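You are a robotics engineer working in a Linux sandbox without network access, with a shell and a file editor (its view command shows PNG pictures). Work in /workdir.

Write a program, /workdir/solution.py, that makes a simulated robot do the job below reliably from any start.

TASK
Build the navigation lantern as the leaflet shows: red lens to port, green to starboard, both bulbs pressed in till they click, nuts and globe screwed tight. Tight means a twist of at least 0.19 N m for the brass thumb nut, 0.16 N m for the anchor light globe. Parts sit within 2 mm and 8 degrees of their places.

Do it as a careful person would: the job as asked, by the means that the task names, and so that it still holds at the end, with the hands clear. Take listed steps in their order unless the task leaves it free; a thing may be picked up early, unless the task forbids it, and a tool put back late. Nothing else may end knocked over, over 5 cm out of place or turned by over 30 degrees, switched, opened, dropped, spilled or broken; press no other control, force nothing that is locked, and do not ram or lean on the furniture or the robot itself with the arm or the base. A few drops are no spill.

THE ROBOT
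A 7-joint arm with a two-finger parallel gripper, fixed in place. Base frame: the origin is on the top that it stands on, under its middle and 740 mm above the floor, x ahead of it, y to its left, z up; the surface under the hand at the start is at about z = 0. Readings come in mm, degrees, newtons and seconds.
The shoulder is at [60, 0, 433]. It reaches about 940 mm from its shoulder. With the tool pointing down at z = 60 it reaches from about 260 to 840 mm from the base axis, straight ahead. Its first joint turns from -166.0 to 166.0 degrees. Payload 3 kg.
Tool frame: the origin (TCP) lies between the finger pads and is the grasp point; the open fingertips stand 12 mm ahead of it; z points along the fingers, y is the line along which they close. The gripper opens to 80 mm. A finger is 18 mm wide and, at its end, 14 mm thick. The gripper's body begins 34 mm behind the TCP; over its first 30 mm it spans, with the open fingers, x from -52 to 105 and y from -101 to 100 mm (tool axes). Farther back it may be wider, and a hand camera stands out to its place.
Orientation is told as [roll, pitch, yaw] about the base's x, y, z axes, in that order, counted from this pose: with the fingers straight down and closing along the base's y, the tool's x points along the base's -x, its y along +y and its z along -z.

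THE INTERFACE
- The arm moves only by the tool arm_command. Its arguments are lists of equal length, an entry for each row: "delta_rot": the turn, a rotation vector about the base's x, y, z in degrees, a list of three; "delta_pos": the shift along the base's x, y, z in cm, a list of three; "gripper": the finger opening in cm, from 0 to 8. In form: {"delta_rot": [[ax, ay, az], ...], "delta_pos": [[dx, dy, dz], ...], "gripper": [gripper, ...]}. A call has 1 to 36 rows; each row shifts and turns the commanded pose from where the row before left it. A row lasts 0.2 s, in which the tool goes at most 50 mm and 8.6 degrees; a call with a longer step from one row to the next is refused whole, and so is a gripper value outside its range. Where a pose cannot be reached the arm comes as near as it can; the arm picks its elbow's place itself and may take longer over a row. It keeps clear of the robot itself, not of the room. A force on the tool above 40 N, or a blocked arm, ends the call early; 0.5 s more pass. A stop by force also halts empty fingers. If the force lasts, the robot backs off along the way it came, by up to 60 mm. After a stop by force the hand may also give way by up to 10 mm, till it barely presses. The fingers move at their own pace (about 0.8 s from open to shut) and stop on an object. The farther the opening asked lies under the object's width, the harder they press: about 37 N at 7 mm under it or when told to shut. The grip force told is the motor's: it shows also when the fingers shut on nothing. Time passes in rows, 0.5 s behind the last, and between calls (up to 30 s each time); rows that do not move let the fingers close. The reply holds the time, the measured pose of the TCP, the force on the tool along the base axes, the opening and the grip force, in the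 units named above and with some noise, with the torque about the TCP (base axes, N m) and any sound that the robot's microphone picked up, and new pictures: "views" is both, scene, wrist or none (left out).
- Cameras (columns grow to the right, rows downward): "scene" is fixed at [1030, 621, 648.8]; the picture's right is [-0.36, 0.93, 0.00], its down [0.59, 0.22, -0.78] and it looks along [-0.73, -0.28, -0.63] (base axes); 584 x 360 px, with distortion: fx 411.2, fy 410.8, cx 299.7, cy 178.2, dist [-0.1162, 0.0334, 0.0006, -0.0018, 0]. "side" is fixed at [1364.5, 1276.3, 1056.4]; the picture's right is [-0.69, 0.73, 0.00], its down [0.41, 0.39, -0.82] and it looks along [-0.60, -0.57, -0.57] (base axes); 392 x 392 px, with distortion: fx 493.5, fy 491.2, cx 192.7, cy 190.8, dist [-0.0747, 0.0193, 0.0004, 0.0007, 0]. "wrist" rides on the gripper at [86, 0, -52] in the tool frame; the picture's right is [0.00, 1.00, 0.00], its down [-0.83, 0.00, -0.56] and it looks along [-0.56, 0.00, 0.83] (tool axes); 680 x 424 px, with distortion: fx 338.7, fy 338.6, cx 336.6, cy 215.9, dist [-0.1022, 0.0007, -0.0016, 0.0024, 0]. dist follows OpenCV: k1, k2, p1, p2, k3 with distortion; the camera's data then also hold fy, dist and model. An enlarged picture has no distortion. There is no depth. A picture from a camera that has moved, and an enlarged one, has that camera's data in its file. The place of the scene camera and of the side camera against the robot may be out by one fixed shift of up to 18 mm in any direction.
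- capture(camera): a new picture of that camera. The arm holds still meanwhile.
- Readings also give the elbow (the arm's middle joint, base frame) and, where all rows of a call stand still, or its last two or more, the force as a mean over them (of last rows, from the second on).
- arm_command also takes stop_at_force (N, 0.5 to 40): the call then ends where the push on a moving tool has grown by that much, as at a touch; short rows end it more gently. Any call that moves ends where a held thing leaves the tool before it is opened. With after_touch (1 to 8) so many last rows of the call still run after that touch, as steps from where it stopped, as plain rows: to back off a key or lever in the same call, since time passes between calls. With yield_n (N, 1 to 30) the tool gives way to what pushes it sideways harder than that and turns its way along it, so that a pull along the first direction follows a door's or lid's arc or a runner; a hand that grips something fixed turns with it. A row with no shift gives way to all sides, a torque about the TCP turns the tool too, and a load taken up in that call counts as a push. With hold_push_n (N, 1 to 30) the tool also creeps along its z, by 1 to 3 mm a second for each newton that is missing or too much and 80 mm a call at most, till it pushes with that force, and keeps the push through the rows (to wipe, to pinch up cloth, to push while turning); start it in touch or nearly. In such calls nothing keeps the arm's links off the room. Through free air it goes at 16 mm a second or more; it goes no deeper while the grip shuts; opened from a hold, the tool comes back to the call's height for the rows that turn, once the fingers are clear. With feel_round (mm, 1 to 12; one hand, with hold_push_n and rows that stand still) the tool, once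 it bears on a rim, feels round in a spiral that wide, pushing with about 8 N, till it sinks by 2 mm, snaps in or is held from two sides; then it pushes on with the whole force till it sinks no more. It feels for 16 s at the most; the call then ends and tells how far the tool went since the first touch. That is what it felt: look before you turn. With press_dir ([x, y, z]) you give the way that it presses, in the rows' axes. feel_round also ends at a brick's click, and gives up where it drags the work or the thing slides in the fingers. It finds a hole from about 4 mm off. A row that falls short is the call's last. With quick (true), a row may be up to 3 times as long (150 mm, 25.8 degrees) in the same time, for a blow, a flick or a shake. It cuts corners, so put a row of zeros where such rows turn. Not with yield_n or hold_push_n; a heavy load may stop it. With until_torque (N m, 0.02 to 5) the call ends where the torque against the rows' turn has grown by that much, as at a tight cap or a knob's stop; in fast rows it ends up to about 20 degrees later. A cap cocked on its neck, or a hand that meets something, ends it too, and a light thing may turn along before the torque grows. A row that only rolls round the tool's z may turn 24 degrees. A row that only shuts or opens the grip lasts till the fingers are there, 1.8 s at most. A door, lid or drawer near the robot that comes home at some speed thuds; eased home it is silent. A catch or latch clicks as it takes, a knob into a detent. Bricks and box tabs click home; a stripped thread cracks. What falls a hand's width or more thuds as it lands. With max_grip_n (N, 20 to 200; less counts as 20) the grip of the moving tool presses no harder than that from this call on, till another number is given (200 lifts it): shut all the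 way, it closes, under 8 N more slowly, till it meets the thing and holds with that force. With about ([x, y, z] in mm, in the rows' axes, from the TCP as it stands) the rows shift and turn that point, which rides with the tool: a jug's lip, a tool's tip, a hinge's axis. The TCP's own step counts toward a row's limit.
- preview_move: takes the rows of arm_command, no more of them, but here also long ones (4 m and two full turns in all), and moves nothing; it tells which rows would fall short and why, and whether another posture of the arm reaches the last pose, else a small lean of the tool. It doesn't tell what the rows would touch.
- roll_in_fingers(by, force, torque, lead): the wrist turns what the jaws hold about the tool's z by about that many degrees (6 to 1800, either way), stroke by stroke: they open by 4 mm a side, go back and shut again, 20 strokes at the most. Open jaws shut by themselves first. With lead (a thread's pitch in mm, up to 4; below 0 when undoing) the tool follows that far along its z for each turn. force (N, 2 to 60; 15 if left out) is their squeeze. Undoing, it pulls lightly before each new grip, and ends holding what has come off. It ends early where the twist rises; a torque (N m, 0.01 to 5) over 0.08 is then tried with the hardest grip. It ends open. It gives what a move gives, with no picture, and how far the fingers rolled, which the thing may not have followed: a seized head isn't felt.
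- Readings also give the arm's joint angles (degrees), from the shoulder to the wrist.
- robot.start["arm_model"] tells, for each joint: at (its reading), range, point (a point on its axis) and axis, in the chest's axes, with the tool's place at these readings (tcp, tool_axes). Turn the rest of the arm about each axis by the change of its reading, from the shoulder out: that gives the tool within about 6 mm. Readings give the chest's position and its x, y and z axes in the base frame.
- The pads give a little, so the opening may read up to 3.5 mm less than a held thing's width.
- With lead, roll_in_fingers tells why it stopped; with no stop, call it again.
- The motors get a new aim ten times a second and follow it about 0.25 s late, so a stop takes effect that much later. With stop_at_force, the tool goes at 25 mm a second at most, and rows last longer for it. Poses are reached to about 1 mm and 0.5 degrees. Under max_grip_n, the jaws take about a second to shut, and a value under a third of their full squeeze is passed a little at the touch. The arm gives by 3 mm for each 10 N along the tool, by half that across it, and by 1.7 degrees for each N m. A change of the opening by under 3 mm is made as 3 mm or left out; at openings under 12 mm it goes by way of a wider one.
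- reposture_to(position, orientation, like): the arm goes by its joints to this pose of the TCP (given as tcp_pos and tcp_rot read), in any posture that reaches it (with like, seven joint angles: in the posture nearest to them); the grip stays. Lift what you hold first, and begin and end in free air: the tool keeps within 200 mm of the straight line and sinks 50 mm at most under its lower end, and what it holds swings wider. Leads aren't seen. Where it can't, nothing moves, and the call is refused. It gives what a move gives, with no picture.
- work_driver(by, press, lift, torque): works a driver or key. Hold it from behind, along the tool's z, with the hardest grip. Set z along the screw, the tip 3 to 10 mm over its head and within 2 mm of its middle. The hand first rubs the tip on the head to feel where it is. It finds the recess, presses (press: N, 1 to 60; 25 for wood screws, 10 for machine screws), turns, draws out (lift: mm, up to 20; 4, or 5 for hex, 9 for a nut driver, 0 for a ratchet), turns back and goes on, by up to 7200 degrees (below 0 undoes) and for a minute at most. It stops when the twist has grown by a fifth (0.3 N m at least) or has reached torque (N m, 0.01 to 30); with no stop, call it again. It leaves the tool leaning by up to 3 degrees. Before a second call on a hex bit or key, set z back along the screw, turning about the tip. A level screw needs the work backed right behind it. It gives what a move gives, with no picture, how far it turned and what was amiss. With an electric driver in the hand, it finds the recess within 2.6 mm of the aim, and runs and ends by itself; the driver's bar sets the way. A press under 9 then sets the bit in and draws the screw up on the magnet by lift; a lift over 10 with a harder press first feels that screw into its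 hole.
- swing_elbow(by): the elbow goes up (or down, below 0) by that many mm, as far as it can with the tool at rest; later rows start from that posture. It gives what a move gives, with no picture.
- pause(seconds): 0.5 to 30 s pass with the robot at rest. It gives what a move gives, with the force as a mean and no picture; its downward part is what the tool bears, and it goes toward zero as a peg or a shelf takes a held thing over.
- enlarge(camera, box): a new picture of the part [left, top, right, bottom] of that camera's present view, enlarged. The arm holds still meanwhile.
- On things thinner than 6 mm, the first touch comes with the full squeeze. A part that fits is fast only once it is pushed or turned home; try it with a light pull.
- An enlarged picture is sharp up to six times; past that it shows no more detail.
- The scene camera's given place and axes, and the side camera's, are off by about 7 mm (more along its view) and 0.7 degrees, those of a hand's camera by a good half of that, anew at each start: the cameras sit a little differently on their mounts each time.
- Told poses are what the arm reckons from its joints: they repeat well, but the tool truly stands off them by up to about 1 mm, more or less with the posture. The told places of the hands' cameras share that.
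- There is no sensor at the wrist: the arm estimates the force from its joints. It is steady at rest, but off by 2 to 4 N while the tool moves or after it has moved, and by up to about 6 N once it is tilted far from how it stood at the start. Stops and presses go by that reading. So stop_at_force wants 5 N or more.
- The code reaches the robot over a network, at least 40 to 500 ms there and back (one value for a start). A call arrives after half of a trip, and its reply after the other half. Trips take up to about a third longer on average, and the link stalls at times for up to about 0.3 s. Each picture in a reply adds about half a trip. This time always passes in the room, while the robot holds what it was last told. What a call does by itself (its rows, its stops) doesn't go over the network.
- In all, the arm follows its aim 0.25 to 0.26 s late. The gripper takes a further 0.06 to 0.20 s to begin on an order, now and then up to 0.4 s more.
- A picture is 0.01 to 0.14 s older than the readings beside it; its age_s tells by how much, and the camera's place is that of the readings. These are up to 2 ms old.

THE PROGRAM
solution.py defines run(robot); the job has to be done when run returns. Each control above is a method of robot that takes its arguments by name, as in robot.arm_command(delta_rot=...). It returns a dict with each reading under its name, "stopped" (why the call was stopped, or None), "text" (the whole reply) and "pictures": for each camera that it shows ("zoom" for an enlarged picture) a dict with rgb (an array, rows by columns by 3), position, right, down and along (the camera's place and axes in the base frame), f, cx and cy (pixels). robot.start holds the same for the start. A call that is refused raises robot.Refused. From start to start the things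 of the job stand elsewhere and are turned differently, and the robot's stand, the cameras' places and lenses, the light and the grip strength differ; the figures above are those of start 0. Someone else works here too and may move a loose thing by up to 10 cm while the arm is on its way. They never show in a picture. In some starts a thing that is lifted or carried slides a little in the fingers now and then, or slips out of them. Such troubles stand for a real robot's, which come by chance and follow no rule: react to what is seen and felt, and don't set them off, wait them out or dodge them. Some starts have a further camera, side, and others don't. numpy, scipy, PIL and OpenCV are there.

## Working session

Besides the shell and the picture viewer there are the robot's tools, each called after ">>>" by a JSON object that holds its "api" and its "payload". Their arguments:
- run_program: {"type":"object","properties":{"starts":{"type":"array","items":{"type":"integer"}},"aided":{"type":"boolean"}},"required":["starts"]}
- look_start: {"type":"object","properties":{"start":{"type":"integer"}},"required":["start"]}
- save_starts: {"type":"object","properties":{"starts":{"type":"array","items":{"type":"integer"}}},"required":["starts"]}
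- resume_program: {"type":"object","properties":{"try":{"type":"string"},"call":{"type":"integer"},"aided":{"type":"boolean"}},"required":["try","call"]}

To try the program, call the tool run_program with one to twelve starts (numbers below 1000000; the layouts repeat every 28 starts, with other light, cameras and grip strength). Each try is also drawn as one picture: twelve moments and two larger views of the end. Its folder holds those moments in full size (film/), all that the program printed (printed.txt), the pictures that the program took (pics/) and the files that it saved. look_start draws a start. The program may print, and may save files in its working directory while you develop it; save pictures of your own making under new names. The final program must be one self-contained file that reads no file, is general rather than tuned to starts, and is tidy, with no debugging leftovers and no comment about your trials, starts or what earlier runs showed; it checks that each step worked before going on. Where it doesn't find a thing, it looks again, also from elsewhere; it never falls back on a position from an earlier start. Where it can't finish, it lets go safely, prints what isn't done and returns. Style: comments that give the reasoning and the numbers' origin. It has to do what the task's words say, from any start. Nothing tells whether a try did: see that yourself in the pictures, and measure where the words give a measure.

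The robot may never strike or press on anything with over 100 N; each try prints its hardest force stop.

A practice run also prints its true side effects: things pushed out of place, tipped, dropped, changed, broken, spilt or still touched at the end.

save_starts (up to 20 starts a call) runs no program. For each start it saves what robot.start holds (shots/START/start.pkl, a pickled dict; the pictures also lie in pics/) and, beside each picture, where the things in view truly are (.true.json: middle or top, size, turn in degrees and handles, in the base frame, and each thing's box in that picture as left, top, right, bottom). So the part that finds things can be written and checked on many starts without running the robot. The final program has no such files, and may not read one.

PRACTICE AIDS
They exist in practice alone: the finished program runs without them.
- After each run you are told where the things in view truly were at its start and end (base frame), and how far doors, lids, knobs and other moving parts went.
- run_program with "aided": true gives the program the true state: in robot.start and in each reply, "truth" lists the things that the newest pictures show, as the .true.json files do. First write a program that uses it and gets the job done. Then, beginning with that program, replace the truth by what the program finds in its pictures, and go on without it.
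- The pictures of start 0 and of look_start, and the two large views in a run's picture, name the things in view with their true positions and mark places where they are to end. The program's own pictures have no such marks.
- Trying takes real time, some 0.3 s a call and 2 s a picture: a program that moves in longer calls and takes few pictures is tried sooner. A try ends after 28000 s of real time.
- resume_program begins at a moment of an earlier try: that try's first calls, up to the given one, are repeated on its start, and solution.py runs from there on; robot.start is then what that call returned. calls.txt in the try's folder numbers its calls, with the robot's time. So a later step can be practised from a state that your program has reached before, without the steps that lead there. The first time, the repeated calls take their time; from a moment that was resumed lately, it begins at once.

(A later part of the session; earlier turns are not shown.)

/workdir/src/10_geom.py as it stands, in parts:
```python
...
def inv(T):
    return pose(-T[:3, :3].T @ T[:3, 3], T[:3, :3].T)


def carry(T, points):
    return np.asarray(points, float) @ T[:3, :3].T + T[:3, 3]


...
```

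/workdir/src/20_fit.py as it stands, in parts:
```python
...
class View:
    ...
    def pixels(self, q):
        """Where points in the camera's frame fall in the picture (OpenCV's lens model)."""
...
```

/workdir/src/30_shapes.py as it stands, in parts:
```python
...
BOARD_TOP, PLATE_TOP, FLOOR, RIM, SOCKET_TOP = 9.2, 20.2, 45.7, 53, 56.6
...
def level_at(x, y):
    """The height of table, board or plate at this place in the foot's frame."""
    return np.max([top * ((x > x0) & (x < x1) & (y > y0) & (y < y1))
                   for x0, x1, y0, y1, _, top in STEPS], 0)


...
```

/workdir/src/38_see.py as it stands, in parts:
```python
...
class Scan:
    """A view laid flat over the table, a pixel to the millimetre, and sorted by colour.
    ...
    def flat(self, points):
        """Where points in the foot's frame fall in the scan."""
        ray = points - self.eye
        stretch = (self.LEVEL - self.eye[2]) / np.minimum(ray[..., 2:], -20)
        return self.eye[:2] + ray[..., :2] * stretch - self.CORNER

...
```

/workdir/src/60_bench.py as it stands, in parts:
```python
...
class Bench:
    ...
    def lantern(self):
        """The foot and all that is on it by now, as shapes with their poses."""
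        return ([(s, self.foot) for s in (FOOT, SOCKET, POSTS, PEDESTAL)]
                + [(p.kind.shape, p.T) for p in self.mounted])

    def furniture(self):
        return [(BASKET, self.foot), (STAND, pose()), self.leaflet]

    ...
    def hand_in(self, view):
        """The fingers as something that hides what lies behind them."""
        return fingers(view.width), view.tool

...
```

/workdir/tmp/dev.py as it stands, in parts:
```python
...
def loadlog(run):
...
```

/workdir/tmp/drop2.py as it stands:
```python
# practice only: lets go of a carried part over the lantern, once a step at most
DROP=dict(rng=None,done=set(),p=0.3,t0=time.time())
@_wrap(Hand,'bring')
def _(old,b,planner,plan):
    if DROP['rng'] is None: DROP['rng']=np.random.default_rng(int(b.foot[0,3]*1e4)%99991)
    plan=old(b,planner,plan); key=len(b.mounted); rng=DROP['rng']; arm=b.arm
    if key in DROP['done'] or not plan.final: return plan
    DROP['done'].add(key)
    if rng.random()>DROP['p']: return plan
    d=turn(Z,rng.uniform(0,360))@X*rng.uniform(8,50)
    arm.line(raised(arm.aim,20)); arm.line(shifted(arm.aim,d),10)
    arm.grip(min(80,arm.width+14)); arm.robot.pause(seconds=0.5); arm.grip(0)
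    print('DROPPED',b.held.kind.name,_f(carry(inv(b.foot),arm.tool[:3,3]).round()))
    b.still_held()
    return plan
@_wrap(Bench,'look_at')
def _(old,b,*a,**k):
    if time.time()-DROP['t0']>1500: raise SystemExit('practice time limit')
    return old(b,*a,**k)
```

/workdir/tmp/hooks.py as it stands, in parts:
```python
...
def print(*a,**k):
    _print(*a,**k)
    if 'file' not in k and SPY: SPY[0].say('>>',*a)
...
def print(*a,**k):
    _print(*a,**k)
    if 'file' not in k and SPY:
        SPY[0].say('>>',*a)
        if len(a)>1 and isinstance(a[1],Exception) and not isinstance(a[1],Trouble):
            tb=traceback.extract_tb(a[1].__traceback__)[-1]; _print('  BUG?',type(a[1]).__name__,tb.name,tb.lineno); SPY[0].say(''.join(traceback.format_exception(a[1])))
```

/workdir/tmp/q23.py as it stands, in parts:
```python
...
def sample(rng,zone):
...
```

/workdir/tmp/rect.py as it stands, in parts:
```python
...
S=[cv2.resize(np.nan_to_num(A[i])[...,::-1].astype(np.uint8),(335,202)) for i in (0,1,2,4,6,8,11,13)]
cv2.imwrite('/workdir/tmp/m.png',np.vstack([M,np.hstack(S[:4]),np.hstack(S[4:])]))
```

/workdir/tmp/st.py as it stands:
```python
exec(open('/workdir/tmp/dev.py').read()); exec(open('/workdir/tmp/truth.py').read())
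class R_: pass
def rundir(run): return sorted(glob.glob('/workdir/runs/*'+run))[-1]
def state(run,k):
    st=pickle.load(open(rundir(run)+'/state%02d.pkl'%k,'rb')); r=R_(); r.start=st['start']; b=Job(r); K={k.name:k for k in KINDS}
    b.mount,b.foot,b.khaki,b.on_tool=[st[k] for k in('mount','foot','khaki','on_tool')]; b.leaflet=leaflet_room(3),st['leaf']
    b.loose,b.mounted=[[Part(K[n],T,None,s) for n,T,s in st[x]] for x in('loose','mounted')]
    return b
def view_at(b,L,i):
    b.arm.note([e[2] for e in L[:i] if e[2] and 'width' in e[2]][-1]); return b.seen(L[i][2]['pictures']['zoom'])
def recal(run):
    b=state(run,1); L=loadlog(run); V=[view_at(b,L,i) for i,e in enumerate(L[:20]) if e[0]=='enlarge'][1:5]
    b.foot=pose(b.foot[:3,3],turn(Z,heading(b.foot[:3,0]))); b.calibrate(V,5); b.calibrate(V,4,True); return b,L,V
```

>>> {"api": "run_program", "payload": {"starts": [90,91,92,93,94,96,97]}}

```text
start 90: the program crashed; ended at 986 s after 599 calls; force stops 0; side effects: none; picture: runs/038_start90/film.png
truly, at the start (base frame, mm): light screen middle [325.0, 392.0, 32.0], turned 31.0 degrees; light screen middle [523.0, 150.0, 32.0], turned -21.0 degrees; red side lens middle [703.0, 415.0, 32.0], turned 64.0 degrees; white stern lens middle [708.0, 326.0, 32.0], turned -73.0 degrees; green side lens middle [626.0, 280.0, 32.0], turned -27.0 degrees; lantern deck middle [195.0, 231.0, 18.0], turned 180.0 degrees; large lantern bulb middle [595.0, 165.0, 21.0], turned 79.0 degrees; small lantern bulb middle [196.0, 432.0, 18.0], turned 129.0 degrees; brass thumb nut middle [241.0, 415.0, 17.0], turned 168.0 degrees; brass thumb nut middle [154.0, 320.0, 17.0], turned -131.0 degrees; brass thumb nut middle [9.0, 399.0, 17.0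], turned 51.0 degrees; anchor light globe middle [73.0, 350.0, 37.0], turned 3.0 degrees; lantern leaflet middle [413.0, 8.0, 133.0], turned 177.0 degrees; lantern foot middle [395.0, 280.0, 58.0], turned 180.0 degrees; lantern kit board middle [395.0, 305.0, 9.0], turned 180.0 degrees
truly, at the end (base frame, mm): light screen middle [424.0, 292.0, 68.0], turned 21.0 degrees; light screen middle [366.0, 292.0, 68.0], turned 157.0 degrees; red side lens middle [422.0, 262.0, 68.0], turned -34.0 degrees; white stern lens middle [395.0, 309.0, 68.0], turned 90.0 degrees; green side lens middle [368.0, 262.0, 68.0], turned -146.0 degrees; lantern deck middle [369.0, 396.0, 18.0], turned -149.0 degrees; large lantern bulb middle [395.0, 280.0, 65.0], turned -22.0 degrees; small lantern bulb middle [194.0, 431.0, 18.0], turned -143.0 degrees; brass thumb nut middle [241.0, 415.0, 17.0], turned 168.0 degrees; brass thumb nut middle [154.0, 320.0, 17.0], turned -131.0 degrees; brass thumb nut middle [9.0, 399.0, 17.0], turned 51.0 degrees; anchor light globe middle [73.0, 350.0, 37.0], turned 3.0 degrees; lantern kit board middle [395.0, 305.0, 9.0], turned 180.0 degrees; lantern foot middle [395.0, 280.0, 58.0], turned 180.0 degrees; lantern leaflet middle [413.0, 8.0, 133.0], turned 177.0 degrees
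DROPPED large bulb [-41.0,25.0,158.0]
Trouble: the large bulb has left the fingers
DROPPED green lens [-19.0,-40.0,192.0]
Trouble: the green lens has left the fingers
DROPPED deck [-45.0,-6.0,161.0]
Trouble: the deck has left the fingers
Trouble: the deck is no longer as it was seen
Trouble: the fingers did not shut on the deck
Trouble: the fingers did not shut on the deck
Trouble: the fingers did not shut on the deck
Trouble: the deck is no longer as it was seen
Trouble: the deck is no longer as it was seen
Trouble: the fingers did not shut on the deck
Trouble: the fingers did not shut on the deck
practice time limit

start 91: the program crashed; ended at 997 s after 530 calls; force stops 0; side effects: none; picture: runs/038_start91/film.png
truly, at the start (base frame, mm): light screen middle [406.0, 133.0, 32.0], turned -171.0 degrees; light screen middle [669.0, 178.0, 32.0], turned -103.0 degrees; red side lens middle [754.0, 285.0, 32.0], turned -143.0 degrees; white stern lens middle [523.0, 428.0, 23.0], turned 143.0 degrees; green side lens middle [489.0, 331.0, 28.0], turned -130.0 degrees; lantern deck middle [399.0, -123.0, 18.0], turned -135.0 degrees; large lantern bulb middle [638.0, 116.0, 21.0], turned -133.0 degrees; small lantern bulb middle [353.0, -41.0, 18.0], turned 89.0 degrees; brass thumb nut middle [267.0, 44.0, 17.0], turned 178.0 degrees; brass thumb nut middle [331.0, 10.0, 17.0], turned 21.0 degrees; brass thumb nut middle [240.0, -57.0, 17.0], turned -135.0 degrees; anchor light globe middle [208.0, -153.0, 37.0], turned -117.0 degrees; lantern leaflet middle [706.0, -131.0, 133.0], turned -133.0 degrees; lantern foot middle [506.0, 53.0, 58.0], turned -135.0 degrees; lantern kit board middle [488.0, 71.0, 9.0], turned -135.0 degrees
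truly, at the end (base frame, mm): light screen middle [477.0, 41.0, 68.0], turned -157.0 degrees; light screen middle [517.0, 83.0, 68.0], turned 68.0 degrees; red side lens middle [538.0, 60.0, 68.0], turned 11.0 degrees; white stern lens middle [485.0, 74.0, 68.0], turned 135.0 degrees; green side lens middle [500.0, 21.0, 68.0], turned -101.0 degrees; lantern deck middle [512.0, 47.0, 100.0], turned -135.0 degrees; large lantern bulb middle [505.0, 53.0, 65.0], turned 78.0 degrees; small lantern bulb middle [353.0, -41.0, 18.0], turned 89.0 degrees; brass thumb nut middle [267.0, 44.0, 17.0], turned 178.0 degrees; brass thumb nut middle [331.0, 10.0, 17.0], turned 21.0 degrees; brass thumb nut middle [240.0, -57.0, 17.0], turned -135.0 degrees; anchor light globe middle [208.0, -153.0, 37.0], turned -117.0 degrees; lantern foot middle [505.0, 53.0, 58.0], turned -135.0 degrees; lantern kit board middle [488.0, 71.0, 9.0], turned -135.0 degrees; lantern leaflet middle [706.0, -131.0, 133.0], turned -133.0 degrees
DROPPED screen [14.0,32.0,192.0]
Trouble: the screen has left the fingers
Trouble: the screen is no longer as it was seen
DROPPED green lens [12.0,-33.0,192.0]
Trouble: the green lens has left the fingers
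Trouble: the hand was stopped on its way down to the green lens
practice time limit

start 92: the program crashed; ended at 1027 s after 614 calls; force stops 0; side effects: none; picture: runs/038_start92/film.png
truly, at the start (base frame, mm): light screen middle [428.0, 465.0, 32.0], turned -134.0 degrees; light screen middle [591.0, 339.0, 32.0], turned 165.0 degrees; red side lens middle [704.0, 450.0, 32.0], turned 31.0 degrees; white stern lens middle [705.0, 321.0, 32.0], turned -179.0 degrees; green side lens middle [672.0, 205.0, 32.0], turned 180.0 degrees; lantern deck middle [195.0, 231.0, 18.0], turned 180.0 degrees; large lantern bulb middle [597.0, 230.0, 21.0], turned -151.0 degrees; small lantern bulb middle [73.0, 264.0, 18.0], turned 95.0 degrees; brass thumb nut middle [193.0, 378.0, 17.0], turned -154.0 degrees; brass thumb nut middle [223.0, 432.0, 17.0], turned 180.0 degrees; brass thumb nut middle [11.0, 284.0, 17.0], turned -134.0 degrees; anchor light globe middle [0.0, 354.0, 37.0], turned 133.0 degrees; lantern leaflet middle [441.0, 14.0, 133.0], turned 179.0 degrees; lantern foot middle [395.0, 280.0, 58.0], turned 180.0 degrees; lantern kit board middle [395.0, 305.0, 9.0], turned 180.0 degrees
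truly, at the end (base frame, mm): light screen middle [366.0, 292.0, 68.0], turned 157.0 degrees; light screen middle [424.0, 292.0, 68.0], turned 22.0 degrees; red side lens middle [423.0, 262.0, 68.0], turned -34.0 degrees; white stern lens middle [396.0, 310.0, 68.0], turned 90.0 degrees; green side lens middle [369.0, 262.0, 68.0], turned -146.0 degrees; lantern deck middle [195.0, 231.0, 18.0], turned 180.0 degrees; large lantern bulb middle [395.0, 280.0, 65.0], turned 45.0 degrees; small lantern bulb middle [71.0, 264.0, 18.0], turned -175.0 degrees; brass thumb nut middle [193.0, 378.0, 17.0], turned -154.0 degrees; brass thumb nut middle [223.0, 432.0, 17.0], turned 180.0 degrees; brass thumb nut middle [11.0, 284.0, 17.0], turned -134.0 degrees; anchor light globe middle [0.0, 354.0, 37.0], turned 133.0 degrees; lantern foot middle [395.0, 280.0, 58.0], turned 180.0 degrees; lantern kit board middle [395.0, 305.0, 9.0], turned 180.0 degrees; lantern leaflet middle [441.0, 14.0, 133.0], turned 179.0 degrees
DROPPED large bulb [-20.0,-29.0,158.0]
Trouble: the large bulb has left the fingers
SEARCH large bulb calls 93-102 8s None
DROPPED screen [-47.0,14.0,192.0]
Trouble: the screen has left the fingers
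Trouble: the screen is no longer as it was seen
Trouble: the screen is no longer as it was seen
Trouble: the screen is no longer as it was seen
Trouble: the screen is no longer as it was seen
Trouble: the screen is no longer as it was seen
Trouble: the screen is no longer as it was seen
Trouble: the screen is no longer as it was seen
Trouble: the screen is no longer as it was seen
Trouble: the screen is no longer as it was seen
DROPPED stern lens [-78.0,17.0,162.0]
Trouble: the stern lens has left the fingers
practice time limit

start 93: the program crashed; ended at 939 s after 552 calls; force stops 0; side effects: none; picture: runs/038_start93/film.png
truly, at the start (base frame, mm): light screen middle [627.0, 517.0, 6.0], turned -25.0 degrees; light screen middle [399.0, 146.0, 32.0], turned 150.0 degrees; red side lens middle [667.0, 440.0, 32.0], turned -8.0 degrees; white stern lens middle [749.0, 300.0, 32.0], turned -104.0 degrees; green side lens middle [746.0, 229.0, 32.0], turned 7.0 degrees; lantern deck middle [195.0, 231.0, 18.0], turned 180.0 degrees; large lantern bulb middle [536.0, 348.0, 21.0], turned 143.0 degrees; small lantern bulb middle [248.0, 351.0, 18.0], turned 77.0 degrees; brass thumb nut middle [251.0, 449.0, 17.0], turned 156.0 degrees; brass thumb nut middle [81.0, 434.0, 17.0], turned 164.0 degrees; brass thumb nut middle [138.0, 409.0, 17.0], turned -147.0 degrees; anchor light globe middle [54.0, 343.0, 37.0], turned -144.0 degrees; lantern leaflet middle [390.0, 15.0, 133.0], turned -179.0 degrees; lantern foot middle [395.0, 280.0, 58.0], turned 180.0 degrees; lantern kit board middle [395.0, 305.0, 9.0], turned 180.0 degrees
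truly, at the end (base frame, mm): light screen middle [424.0, 292.0, 68.0], turned 23.0 degrees; light screen middle [366.0, 292.0, 68.0], turned 158.0 degrees; red side lens middle [422.0, 262.0, 68.0], turned -34.0 degrees; white stern lens middle [395.0, 309.0, 68.0], turned 90.0 degrees; green side lens middle [369.0, 261.0, 68.0], turned -146.0 degrees; lantern deck middle [395.0, 271.0, 100.0], turned -180.0 degrees; large lantern bulb middle [395.0, 280.0, 65.0], turned 71.0 degrees; small lantern bulb middle [250.0, 351.0, 18.0], turned -12.0 degrees; brass thumb nut middle [395.0, 223.0, 105.0], turned 101.0 degrees; brass thumb nut middle [81.0, 434.0, 17.0], turned 164.0 degrees; brass thumb nut middle [448.0, 302.0, 105.0], turned -42.0 degrees; anchor light globe middle [54.0, 343.0, 37.0], turned -144.0 degrees; lantern foot middle [395.0, 280.0, 58.0], turned -180.0 degrees; lantern kit board middle [395.0, 305.0, 9.0], turned 180.0 degrees; lantern leaflet middle [390.0, 15.0, 133.0], turned -179.0 degrees
Trouble: stopped on the way up: stopped in row 4: the held thing left the tool; the commanded pose is now the measured one
DROPPED screen [-49.0,47.0,193.0]
Trouble: the screen has left the fingers
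practice time limit

start 94: the program ran to its end; ended at 819 s after 459 calls; force stops 0; side effects: none; picture: runs/038_start94/film.png
truly, at the start (base frame, mm): light screen middle [193.0, -718.0, 32.0], turned 54.0 degrees; light screen middle [16.0, -649.0, 32.0], turned 53.0 degrees; red side lens middle [324.0, -716.0, 32.0], turned 70.0 degrees; white stern lens middle [364.0, -601.0, 32.0], turned -108.0 degrees; green side lens middle [228.0, -768.0, 32.0], turned 80.0 degrees; lantern deck middle [-123.0, -398.0, 18.0], turned 135.0 degrees; large lantern bulb middle [77.0, -709.0, 21.0], turned -65.0 degrees; small lantern bulb middle [-9.0, -322.0, 18.0], turned 101.0 degrees; brass thumb nut middle [48.0, -338.0, 17.0], turned 37.0 degrees; brass thumb nut middle [91.0, -296.0, 17.0], turned 132.0 degrees; brass thumb nut middle [-168.0, -249.0, 17.0], turned 78.0 degrees; anchor light globe middle [-117.0, -180.0, 37.0], turned 156.0 degrees; lantern leaflet middle [-158.0, -676.0, 133.0], turned 134.0 degrees; lantern foot middle [53.0, -506.0, 58.0], turned 135.0 degrees; lantern kit board middle [71.0, -488.0, 9.0], turned 135.0 degrees
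truly, at the end (base frame, mm): light screen middle [82.0, -518.0, 68.0], turned -22.0 degrees; light screen middle [243.0, -669.0, 23.0], turned -140.0 degrees; red side lens middle [324.0, -716.0, 32.0], turned 70.0 degrees; white stern lens middle [364.0, -601.0, 32.0], turned -108.0 degrees; green side lens middle [228.0, -768.0, 32.0], turned 80.0 degrees; lantern deck middle [-123.0, -399.0, 18.0], turned 135.0 degrees; large lantern bulb middle [53.0, -506.0, 65.0], turned 17.0 degrees; small lantern bulb middle [-11.0, -322.0, 18.0], turned -170.0 degrees; brass thumb nut middle [48.0, -338.0, 17.0], turned 37.0 degrees; brass thumb nut middle [91.0, -296.0, 17.0], turned 132.0 degrees; brass thumb nut middle [-168.0, -249.0, 17.0], turned 78.0 degrees; anchor light globe middle [-117.0, -180.0, 37.0], turned 156.0 degrees; lantern foot middle [53.0, -506.0, 58.0], turned 135.0 degrees; lantern kit board middle [71.0, -488.0, 9.0], turned 135.0 degrees; teal crew t-shirt middle [483.0, -868.0, 34.0], its own corners (two of the hem, then the upper outer ends) [[429.0, -765.0, 11.0], [440.0, -905.0, 6.0], [460.0, -904.0, 18.0], [509.0, -788.0, 5.0]], the middle of its top edge [507.0, -933.0, 9.0], 19% lying open; white washing basket middle [473.0, -868.0, 30.0], turned -135.0 degrees
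DROPPED large bulb [26.0,21.0,159.0]
Trouble: the large bulb has left the fingers
DROPPED screen [-52.0,41.0,193.0]
Trouble: the screen has left the fingers
DROPPED screen [-28.0,-42.0,193.0]
Trouble: the screen has left the fingers
Trouble: the screen is no longer as it was seen
Trouble: the hand was stopped on its way down to the screen
Trouble: the fingers did not shut on the screen
Trouble: the fingers did not shut on the screen
Trouble: the screen is no longer as it was seen
Trouble: the hand was stopped on its way down to the screen
Trouble: the hand was stopped on its way down to the screen
Trouble: the screen is no longer as it was seen
Trouble: the screen is no longer as it was seen
NOT DONE 3 set the starboard screen in

start 96: the program crashed; ended at 937 s after 509 calls; force stops 0; side effects: none; picture: runs/038_start96/film.png
truly, at the start (base frame, mm): light screen middle [392.0, 416.0, 32.0], turned -66.0 degrees; light screen middle [425.0, 173.0, 32.0], turned -179.0 degrees; red side lens middle [645.0, 382.0, 32.0], turned -142.0 degrees; white stern lens middle [751.0, 316.0, 32.0], turned -168.0 degrees; green side lens middle [636.0, 232.0, 32.0], turned -11.0 degrees; lantern deck middle [195.0, 231.0, 18.0], turned 180.0 degrees; large lantern bulb middle [477.0, 158.0, 21.0], turned 101.0 degrees; small lantern bulb middle [173.0, 432.0, 18.0], turned -88.0 degrees; brass thumb nut middle [203.0, 340.0, 17.0], turned 136.0 degrees; brass thumb nut middle [287.0, 449.0, 17.0], turned 98.0 degrees; brass thumb nut middle [46.0, 397.0, 17.0], turned 76.0 degrees; anchor light globe middle [26.0, 290.0, 37.0], turned 174.0 degrees; lantern foot middle [395.0, 280.0, 58.0], turned 180.0 degrees; lantern kit board middle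 [395.0, 305.0, 9.0], turned 180.0 degrees
truly, at the end (base frame, mm): light screen middle [366.0, 292.0, 68.0], turned 158.0 degrees; light screen middle [424.0, 292.0, 68.0], turned 23.0 degrees; red side lens middle [422.0, 261.0, 68.0], turned -34.0 degrees; white stern lens middle [396.0, 310.0, 68.0], turned 90.0 degrees; green side lens middle [369.0, 262.0, 68.0], turned -146.0 degrees; lantern deck middle [396.0, 271.0, 100.0], turned -180.0 degrees; large lantern bulb middle [395.0, 280.0, 65.0], turned -32.0 degrees; small lantern bulb middle [172.0, 432.0, 18.0], turned -178.0 degrees; brass thumb nut middle [240.0, 418.0, 17.0], turned 139.0 degrees; brass thumb nut middle [395.0, 223.0, 105.0], turned -5.0 degrees; brass thumb nut middle [46.0, 397.0, 17.0], turned 76.0 degrees; anchor light globe middle [26.0, 290.0, 37.0], turned 174.0 degrees; lantern foot middle [395.0, 280.0, 58.0], turned -180.0 degrees; lantern kit board middle [395.0, 305.0, 9.0], turned 180.0 degrees; lantern leaflet middle [387.0, 10.0, 133.0], turned -177.0 degrees
truly, parts that move: blue mailer left front ear turns from 90 (shut) to 0 (open) degrees: -0 at the start, -0 to -0 on the way, -0 at the end; blue mailer front wall turns from 90 (shut) to 0 (open) degrees: 0 at the start, 0 to 0 on the way, 0 at the end; blue mailer right front ear turns from 90 (shut) to 0 (open) degrees: -0 at the start, -0 to -0 on the way, -0 at the end
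DROPPED red lens [-18.0,17.0,162.0]
Trouble: the red lens has left the fingers
Trouble: the fingers did not shut on the red lens
Trouble: the fingers did not shut on the nut
practice time limit

start 97: the program crashed; ended at 998 s after 589 calls; force stops 0; side effects: none; picture: runs/038_start97/film.png
truly, at the start (base frame, mm): light screen middle [739.0, 230.0, 32.0], turned -45.0 degrees; light screen middle [559.0, 197.0, 32.0], turned -94.0 degrees; red side lens middle [631.0, 320.0, 32.0], turned -90.0 degrees; white stern lens middle [614.0, 428.0, 32.0], turned -28.0 degrees; green side lens middle [715.0, 198.0, 32.0], turned -132.0 degrees; lantern deck middle [399.0, -123.0, 18.0], turned -135.0 degrees; large lantern bulb middle [586.0, 157.0, 21.0], turned 32.0 degrees; small lantern bulb middle [332.0, -226.0, 28.0], turned -135.0 degrees; brass thumb nut middle [180.0, -59.0, 17.0], turned -153.0 degrees; brass thumb nut middle [284.0, 49.0, 17.0], turned 78.0 degrees; brass thumb nut middle [262.0, -52.0, 17.0], turned -170.0 degrees; anchor light globe middle [228.0, -149.0, 37.0], turned 28.0 degrees; lantern foot middle [506.0, 53.0, 58.0], turned -135.0 degrees; lantern leaflet middle [667.0, -152.0, 133.0], turned -135.0 degrees; lantern kit board middle [488.0, 71.0, 9.0], turned -135.0 degrees
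truly, at the end (base frame, mm): light screen middle [477.0, 41.0, 68.0], turned -157.0 degrees; light screen middle [518.0, 82.0, 68.0], turned 67.0 degrees; red side lens middle [537.0, 59.0, 68.0], turned 12.0 degrees; white stern lens middle [485.0, 74.0, 68.0], turned 135.0 degrees; green side lens middle [499.0, 21.0, 68.0], turned -101.0 degrees; lantern deck middle [511.0, 48.0, 100.0], turned -135.0 degrees; large lantern bulb middle [506.0, 53.0, 65.0], turned 42.0 degrees; small lantern bulb middle [333.0, -226.0, 28.0], turned -135.0 degrees; brass thumb nut middle [180.0, -59.0, 17.0], turned -153.0 degrees; brass thumb nut middle [546.0, 13.0, 104.0], turned 154.0 degrees; brass thumb nut middle [262.0, -52.0, 17.0], turned -170.0 degrees; anchor light globe middle [229.0, -149.0, 37.0], turned 28.0 degrees; lantern foot middle [506.0, 53.0, 58.0], turned -135.0 degrees; lantern kit board middle [488.0, 71.0, 9.0], turned -135.0 degrees; lantern leaflet middle [667.0, -152.0, 133.0], turned -135.0 degrees
DROPPED large bulb [24.0,-23.0,158.0]
Trouble: the large bulb has left the fingers
DROPPED green lens [19.0,-75.0,192.0]
Trouble: the green lens has left the fingers
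practice time limit
```

```bash
cd /workdir && sed -i "s/if time.time()-DROP\['t0'\]>1500/if b.robot.n>1100/" tmp/drop2.py; grep '#' runs/038_start92/trace.txt | sed -n '/DROPPED screen/,$p' | cut -c1-170 | head -48; echo; grep '#' runs/038_start94/trace.txt | sed -n '/DROPPED screen \[-28/,$p' | cut -c1-170 | head -60
```

```text
   # >> DROPPED screen [-47.0,14.0,192.0]
   # >> Trouble: the screen has left the fingers
   # notice 1.7s ['screen r1 [605.2,402.7,15.3] s1.6', 'screen r0 [590.5,339.2,31.6] s1.8'] gone ['screen']
   # plan 0.1s screen cost 1.7 final True w5 o17 T0 tilt 0>0 to [424.8,292.0,46.1] r0
   # notice 2.1s ['screen r1 [604.7,402.5,15.0] s3.6', 'screen r0 [590.7,338.8,31.9] s4.4'] gone ['screen', 'screen']
   # inhand screen 1.00/97 [-0.4  0.1 -0.7 -0.2 -1.7 -0.1] w 5.1 
   # inhand screen 1.00/106 [-0.5  0.  -0.4 -0.2  0.  -0.1] w 5.1 
   # foot [-0.2   0.42 -0.41  0.07 -0.   -0.02]
   # lower screen True off [-0.6,0.2,-0.5] calls 4
   # inhand screen 0.91/11 [-0.5  0.  -0.4 -0.2  0.  -0.1] w 5.1 
   # put_in screen height -0.5 calls 9
   # sits screen 0.98 [ 0.1  0.3 -0.7  0.   0.2  0.2]
   # DONE 2 set the port screen in t0 real 666
   # STATE 3 call 234
   # notice 2.2s ['stern lens r0 [707.2,321.1,32.1] s1.1', 'screen r1 [605.9,403.0,14.8] s1.9'] gone ['stern lens', 'screen']
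   # plan 0.2s screen cost 19.0 final False w27 o36 T1 tilt 45>45 to [745.7,190.5,9.6] r0
   # notice 1.1s ['screen r1 [605.1,402.9,16.5] s5.3'] gone ['screen']
   # inhand screen 0.56/156 [-1.6  0.   1.8 -6.  -3.6 -3.8] w 27.3 SLID
   # REPLAN False [745.7,190.5,9.6]
   # inhand screen 0.88/189 [ 2.8 -0.1 -0.1 -0.  -5.5  0. ] w 27.3 SLID
   # notice 0.8s ['screen r1 [746.3,215.2,15.4] s1.6'] gone ['screen']
   # plan 1.1s screen cost 7.1 final False w45 o57 T0 tilt 5>5 to [643.1,338.9,15.1] r1
   # notice 1.1s ['screen r1 [746.6,215.2,15.4] s4.4'] gone ['screen']
   # inhand screen 0.97/179 [-0.1  0.2  0.  -0.1 -0.4 -0. ] w 45.3 
   # inhand screen 0.99/180 [-0.1  0.2  0.   0.1 -0.2  0.4] w 45.3 
   # notice 1.2s ['screen r1 [635.6,360.3,14.9] s1.7'] gone ['screen']
   # plan 0.6s screen cost 6.0 final False w45 o57 T0 tilt 2>2 to [635.2,432.9,15.1] r1
   # notice 1.2s ['screen r1 [635.6,360.3,15.1] s4.4'] gone ['screen']
   # inhand screen 0.91/187 [-0.1  0.4 -0.1 -0.2  0.1 -0.3] w 45.3 
   # inhand screen 0.94/188 [-0.1  0.3 -0.1 -0.1  0.3  0. ] w 45.3 
   # notice 1.5s ['stern lens r0 [706.2,321.2,32.8] s1.8', 'screen r1 [635.0,409.8,14.9] s1.7'] gone ['stern lens', 'screen']
   # plan 0.2s screen cost 18.0 final False w27 o42 T1 tilt 22>67 to [125.2,429.2,9.6] r0
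   # notice 1.2s [] gone ['screen']
   # >> Trouble: the screen is no longer as it was seen
   # notice 0.8s ['screen r1 [635.0,409.9,14.8] s0.8'] gone []
   # notice 1.4s ['screen r1 [634.5,409.9,14.6] s1.8'] gone ['screen']
   # plan 0.2s screen cost 18.0 final False w27 o42 T1 tilt 23>67 to [125.2,429.2,9.6] r0
   # notice 1.1s [] gone ['screen']
   # >> Trouble: the screen is no longer as it was seen
   # notice 0.8s ['screen r1 [635.3,409.7,14.8] s0.8'] gone []
   # notice 1.3s ['screen r1 [634.7,410.2,14.5] s1.8'] gone ['screen']
   # plan 0.2s screen cost 18.0 final False w27 o42 T1 tilt 23>67 to [125.2,429.2,9.6] r0
   # notice 1.1s [] gone ['screen']
   # >> Trouble: the screen is no longer as it was seen
   # notice 0.8s ['screen r1 [635.0,410.0,14.8] s0.8'] gone []
   # notice 1.4s ['screen r1 [634.5,409.9,14.7] s1.8'] gone ['screen']
   # plan 0.2s screen cost 18.0 final False w27 o42 T1 tilt 23>67 to [125.2,429.2,9.6] r0
   # notice 1.4s [] gone ['screen']

   # >> DROPPED screen [-28.0,-42.0,193.0]
   # >> Trouble: the screen has left the fingers
   # notice 0.8s ['screen r3 [18.7,-349.3,22.6] s0.9'] gone []
   # notice 2.2s ['screen r3 [20.3,-348.5,22.6] s2.3', 'nut r0 [90.4,-295.6,16.6] s2.0'] gone ['nut', 'screen']
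   # plan 0.5s screen cost 4.5 final False w5 o17 T0 tilt 0>0 to [-71.9,-277.8,22.5] r3
   # notice 2.4s ['small bulb r1 [-10.9,-321.6,18.5] s4.4', 'nut r0 [47.6,-337.4,17.3] s4.3'] gone ['small bulb', 'nut', 'screen']
   # >> Trouble: the screen is no longer as it was seen
   # notice 0.8s ['screen r3 [17.4,-355.3,22.6] s0.8'] gone []
   # notice 1.3s [] gone []
   # notice 1.2s ['screen r3 [7.8,-344.0,22.6] s1.7'] gone ['screen']
   # plan 0.4s screen cost 1.4 final False w5 o17 T0 tilt 0>0 to [-71.9,-277.8,22.5] r3
   # notice 1.9s [] gone []
   # >> Trouble: the hand was stopped on its way down to the screen
   # notice 1.5s ['screen r0 [11.8,-339.2,31.8] s1.8'] gone ['screen']
   # plan 0.1s screen cost 3.8 final True w5 o17 T0 tilt 0>0 to [40.1,-475.9,45.5] r0
   # notice 1.6s [] gone []
   # >> Trouble: the fingers did not shut on the screen
   # notice 1.8s ['screen r0 [12.1,-339.8,31.9] s1.7'] gone ['screen']
   # plan 0.1s screen cost 3.7 final True w5 o17 T0 tilt 0>0 to [40.1,-475.9,45.5] r0
   # notice 1.4s [] gone []
   # >> Trouble: the fingers did not shut on the screen
   # notice 1.4s ['screen r3 [19.2,-345.2,22.2] s1.9'] gone ['screen']
   # plan 0.4s screen cost 17.2 final False w45 o51 T0 tilt 45>45 to [212.0,-701.7,22.5] r3
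   # notice 1.3s [] gone []
   # inhand screen 0.55/232 [ 2.   0.7 -1.   0.6  7.9  1.1] w 45.3 SLID
   # REPLAN False [264.4,-675.7,22.5]
   # inhand screen 0.70/173 [-0.1 -0.2  0.  -0.3  0.3 -0.6] w 45.3 
   # notice 1.0s ['screen r3 [240.7,-674.4,22.2] s1.7'] gone ['screen']
   # plan 0.3s screen cost 7.5 final False w5 o17 T0 tilt 30>60 to [271.4,-639.6,9.0] r0
   # notice 1.3s [] gone ['screen']
   # >> Trouble: the screen is no longer as it was seen
   # notice 0.8s ['screen r3 [244.0,-664.3,22.6] s0.8'] gone []
   # notice 1.2s ['screen r3 [243.8,-663.3,22.4] s1.7'] gone ['screen']
   # plan 0.4s screen cost 1.6 final False w5 o17 T0 tilt 0>0 to [267.1,-652.2,22.5] r3
   # notice 1.3s [] gone []
   # >> Trouble: the hand was stopped on its way down to the screen
   # notice 1.2s [] gone []
   # notice 1.3s ['screen r3 [245.0,-663.5,22.1] s1.8'] gone ['screen']
   # plan 0.4s screen cost 3.3 final False w5 o17 T0 tilt 15>15 to [267.1,-652.2,22.5] r3
   # notice 1.3s [] gone []
   # >> Trouble: the hand was stopped on its way down to the screen
   # notice 1.4s [] gone []
   # notice 1.2s ['screen r3 [241.1,-674.3,22.2] s1.6'] gone ['screen']
   # plan 0.3s screen cost 7.5 final False w5 o17 T0 tilt 30>60 to [271.4,-639.6,9.0] r0
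   # notice 1.3s [] gone ['screen']
   # >> Trouble: the screen is no longer as it was seen
   # notice 1.0s ['screen r3 [244.2,-663.7,22.6] s0.8'] gone []
   # notice 1.4s ['screen r3 [244.1,-662.9,22.3] s1.7'] gone ['screen']
   # plan 0.4s screen cost 3.3 final False w5 o17 T0 tilt 15>15 to [267.1,-652.2,22.5] r3
   # notice 1.2s [] gone ['screen']
   # >> Trouble: the screen is no longer as it was seen
   # >> NOT DONE 3 set the starboard screen in
```

```bash
cd /workdir && grep -n -B3 'notice 1.2s \[\] gone \[.screen' runs/038_start92/trace.txt | head -8 | cut -c1-200; grep -v '#' runs/038_start94/trace.txt | grep enlarge | tail -28 | cut -d' ' -f1 | tr '\n' ' '; ls runs/038_start94/ | grep '^o0[34]' | tail -30 | tr '\n' ' '; ls runs/038_start92/ | grep '^o03' | head -12 | tr '\n' ' '
```

```text
389-300 reposture_to {position: [635.0,397.5,84.1],orientation: [-0.1,-22.5,90.1]} -> t528 p[634.9,397.6,84.0] r[0.0,-22.3,89.8] F[-2.0,0.9,-0.4] M[0.11,-0.18,-0.18] w80.1 g0.1  
390-301 pause {seconds: 0.5} -> t530 p[634.8,397.8,83.9] r[0.0,-22.3,90.1] F[-2.1,0.9,-0.3] M[0.11,-0.16,-0.2] w80.1 g0.1  mean force: [-1.98, 1.05, -0.29]
391-302 enlarge {camera: wrist,box: [154,97,521,325]} ->   1.77 times; it has an f, cx and cy of its own
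392:   # notice 1.2s [] gone ['screen']
--
479-360 reposture_to {position: [634.3,397.5,83.7],orientation: [-0.1,-22.5,89.8]} -> t620 p[634.2,397.4,83.7] r[-0.1,-22.5,89.5] F[-1.5,0.9,-0.2] M[0.06,0.01,-0.11] w80.1 g0.0  
480-361 pause {seconds: 0.5} -> t621 p[634.2,397.6,83.6] r[-0.1,-22.4,89.8] F[-1.6,-0.2,-0.3] M[0.17,-0.03,-0.12] w80.1 g0.1  mean force: [-1.59, -0.07, -0.24]
481-362 enlarge {camera: wrist,box: [155,97,522,325]} ->   1.77 times; it has an f, cx and cy of its own
336 339 343 346 351 354 361 364 373 376 387 390 396 401 408 411 415 418 421 428 431 434 441 444 447 451 454 457 o0323_hand.jpg o0333_notice238.jpg o0336_notice397.jpg o0339_notice960.jpg o0343_notice985.jpg o0346_notice394.jpg o0351_notice739.jpg o0354_notice382.jpg o0361_notice979.jpg o0364_notice142.jpg o0373_notice41.jpg o0376_notice979.jpg o0387_notice455.jpg o0390_notice142.jpg o0396_hand.jpg o0401_hand.jpg o0408_notice62.jpg o0411_notice332.jpg o0415_notice898.jpg o0418_notice738.jpg o0421_notice665.jpg o0428_notice767.jpg o0431_notice665.jpg o0434_notice791.jpg o0441_notice339.jpg o0444_notice791.jpg o0447_notice484.jpg o0451_notice702.jpg o0454_notice419.jpg o0457_notice167.jpg o0302_notice640.jpg o0306_notice45.jpg o0309_notice378.jpg o0312_notice640.jpg o0316_notice697.jpg o0319_notice795.jpg o0322_notice615.jpg o0326_notice44.jpg o0329_notice364.jpg o0332_notice205.jpg o0336_notice160.jpg o0339_notice135.jpg 
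```

```bash
cd /workdir && cat > tmp/mont.py <<'E'
import cv2,numpy as np,sys,glob
# mont.py cols run:call ...
n=int(sys.argv[1]); ims=[]
for a in sys.argv[2:]:
    run,calls=a.split(':')
    for c in calls.split(','):
        f=sorted(glob.glob('/workdir/runs/*%s/o%04d_*'%(run,int(c))))[-1]
        im=cv2.resize(cv2.imread(f),(510,318),interpolation=cv2.INTER_AREA) if n>2 else cv2.resize(cv2.imread(f),(680,424)); cv2.putText(im,run[-2:]+':'+c,(4,14),0,0.45,(255,0,255),1); ims.append(im)
while len(ims)%n: ims.append(0*ims[0])
cv2.imwrite('/workdir/tmp/m.png',np.vstack([np.hstack(ims[i:i+n]) for i in range(0,len(ims),n)]))
E
python tmp/mont.py 3 038_start92:302,309 038_start94:336,346,351,361,408,411,418
```

```text
(no output)
```

View /workdir/tmp/m.png

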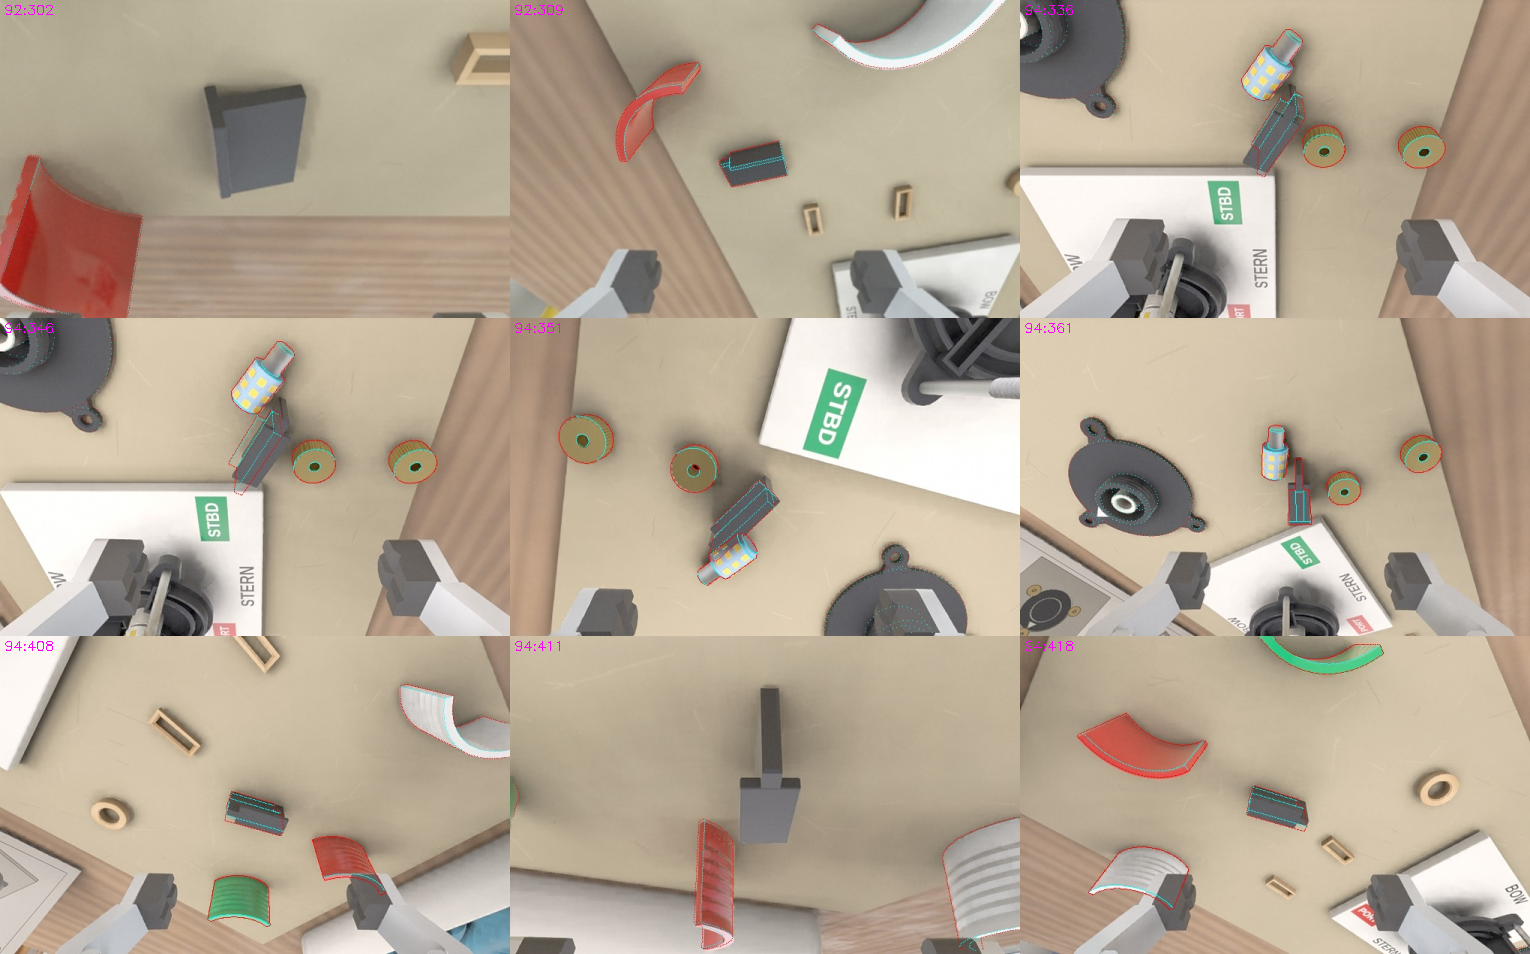

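```bash
cd /workdir && grep '#' runs/038_start90/trace.txt | sed -n '/DROPPED deck/,$p' | cut -c1-150 | head -14; ls runs/038_start90/ | grep '^o0[5]' | head -30 | tr '\n' ' '; cat > tmp/q31.py <<'E'
exec(open('/workdir/tmp/st.py').read())
b=state('038_start92',3); L=loadlog('038_start92')
for n in (302,309):
    v=view_at(b,L,n); sc=Scan(v,b.foot,[b.hand_in(v),*b.lantern(),*b.furniture()],b.khaki)
    p=sc.flat(carry(inv(b.foot),[635,410,17])).astype(int)
    y, x = np.indices(sc.SIZE, np.float32) + sc.CORNER[::-1, None, None]
    print(n,'khaki',sc.khaki,b.khaki,'board px',(sc.open&(level_at(x,y)==BOARD_TOP)).sum())
    for d in ((0,0),(5,0),(-5,0),(0,8),(0,-8)):
        P=carry(inv(v.camera),np.array([635+d[0],410+d[1],17.])); c=np.log(v.sample(v.pixels(P[None]))[0]+4)-sc.khaki
        print('  light %.2f b-r %.2f'%(c[1],c[2]-c[0]),{k:round(float(m[p[1]+d[1],p[0]+d[0]]),1) for k,m in sc.colours.items()})
E
python tmp/q31.py
```

```text
   # >> DROPPED deck [-45.0,-6.0,161.0]
   # >> Trouble: the deck has left the fingers
   # notice 1.4s ['deck r0 [369.5,396.0,30.5] s0.8'] gone []
   # notice 2.9s ['deck r0 [369.8,395.4,31.4] s2.0'] gone ['deck']
   # plan 0.1s deck cost 1.8 final True w40 o52 T0 tilt 1>0 to [395.5,279.7,91.2] r0
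   # notice 4.2s ['deck r0 [368.4,381.4,31.8] s1.9'] gone ['deck']
   # plan 0.1s deck cost 0.3 final True w40 o52 T0 tilt 1>0 to [395.5,279.7,91.2] r0
   # notice 4.3s ['deck r0 [382.0,389.8,32.2] s1.7'] gone ['deck']
   # plan 0.1s deck cost 0.5 final True w40 o52 T0 tilt 0>0 to [395.5,279.7,91.2] r0
   # notice 3.1s ['deck r0 [368.6,395.9,31.8] s1.6'] gone ['deck']
   # plan 0.1s deck cost 1.8 final True w40 o52 T0 tilt 0>0 to [395.5,279.7,91.2] r0
   # notice 4.2s ['deck r0 [368.2,381.4,31.6] s1.8'] gone ['deck']
   # plan 0.1s deck cost 0.4 final True w40 o52 T0 tilt 1>0 to [395.5,279.7,91.2] r0
   # >> Trouble: the deck is no longer as it was seen
o0502_notice288.jpg o0513_notice461.jpg o0516_notice805.jpg o0519_notice288.jpg o0522_notice805.jpg o0533_notice878.jpg o0536_notice250.jpg o0539_notice277.jpg o0542_notice250.jpg o0545_notice277.jpg o0550_notice656.jpg o0553_notice277.jpg o0556_notice755.jpg o0559_notice277.jpg o0563_notice521.jpg o0569_notice755.jpg o0572_notice804.jpg o0577_notice631.jpg o0588_notice693.jpg o0591_notice250.jpg o0594_notice631.jpg 302 khaki [4.98 4.9  4.67] [4.96 4.88 4.64] board px 10834Traceback (most recent call last):
  File "/workdir/tmp/q31.py", line 10, in <module>
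    print('  light %.2f b-r %.2f'%(c[1],c[2]-c[0]),{k:round(float(m[p[1]+d[1],p[0]+d[0]]),1) for k,m in sc.colours.items()})
                                   ~^^^
IndexError: index 1 is out of bounds for axis 0 with size 1
```

```bash
cd /workdir && sed -i 's/c=np.log(v.sample(v.pixels(P\[None\]))\[0\]+4)-sc.khaki/c=np.log(v.sample(v.pixels(P[None,None])).ravel()+4)-sc.khaki/' tmp/q31.py && python tmp/q31.py; python tmp/mont.py 3 038_start90:513,516,533
```

```text
302 khaki [4.98 4.9  4.67] [4.96 4.88 4.64] board px 10834
  light -0.79 b-r 0.38 {'red': 0.0, 'green': 0.0, 'black': 0.3, 'pale': 0.7, 'brass': 0.0}
  light -0.86 b-r 0.38 {'red': 0.0, 'green': 0.0, 'black': 0.4, 'pale': 0.6, 'brass': 0.0}
  light -0.80 b-r 0.40 {'red': 0.0, 'green': 0.0, 'black': 0.2, 'pale': 0.8, 'brass': 0.0}
  light -0.75 b-r 0.40 {'red': 0.0, 'green': 0.0, 'black': 0.7, 'pale': 0.3, 'brass': 0.0}
  light -0.83 b-r 0.40 {'red': 0.0, 'green': 0.0, 'black': 0.3, 'pale': 0.7, 'brass': 0.0}
309 khaki [5.06 4.98 4.75] [4.96 4.88 4.64] board px 56541
  light -1.23 b-r 0.40 {'red': 0.0, 'green': 0.0, 'black': 1.0, 'pale': 0.0, 'brass': 0.0}
  light -1.17 b-r 0.34 {'red': 0.0, 'green': 0.0, 'black': 1.0, 'pale': 0.0, 'brass': 0.0}
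  light -1.17 b-r 0.40 {'red': 0.0, 'green': 0.0, 'black': 1.0, 'pale': 0.0, 'brass': 0.0}
  light -1.24 b-r 0.39 {'red': 0.0, 'green': 0.0, 'black': 1.0, 'pale': 0.0, 'brass': 0.0}
  light -1.22 b-r 0.40 {'red': 0.0, 'green': 0.0, 'black': 1.0, 'pale': 0.0, 'brass': 0.0}
```

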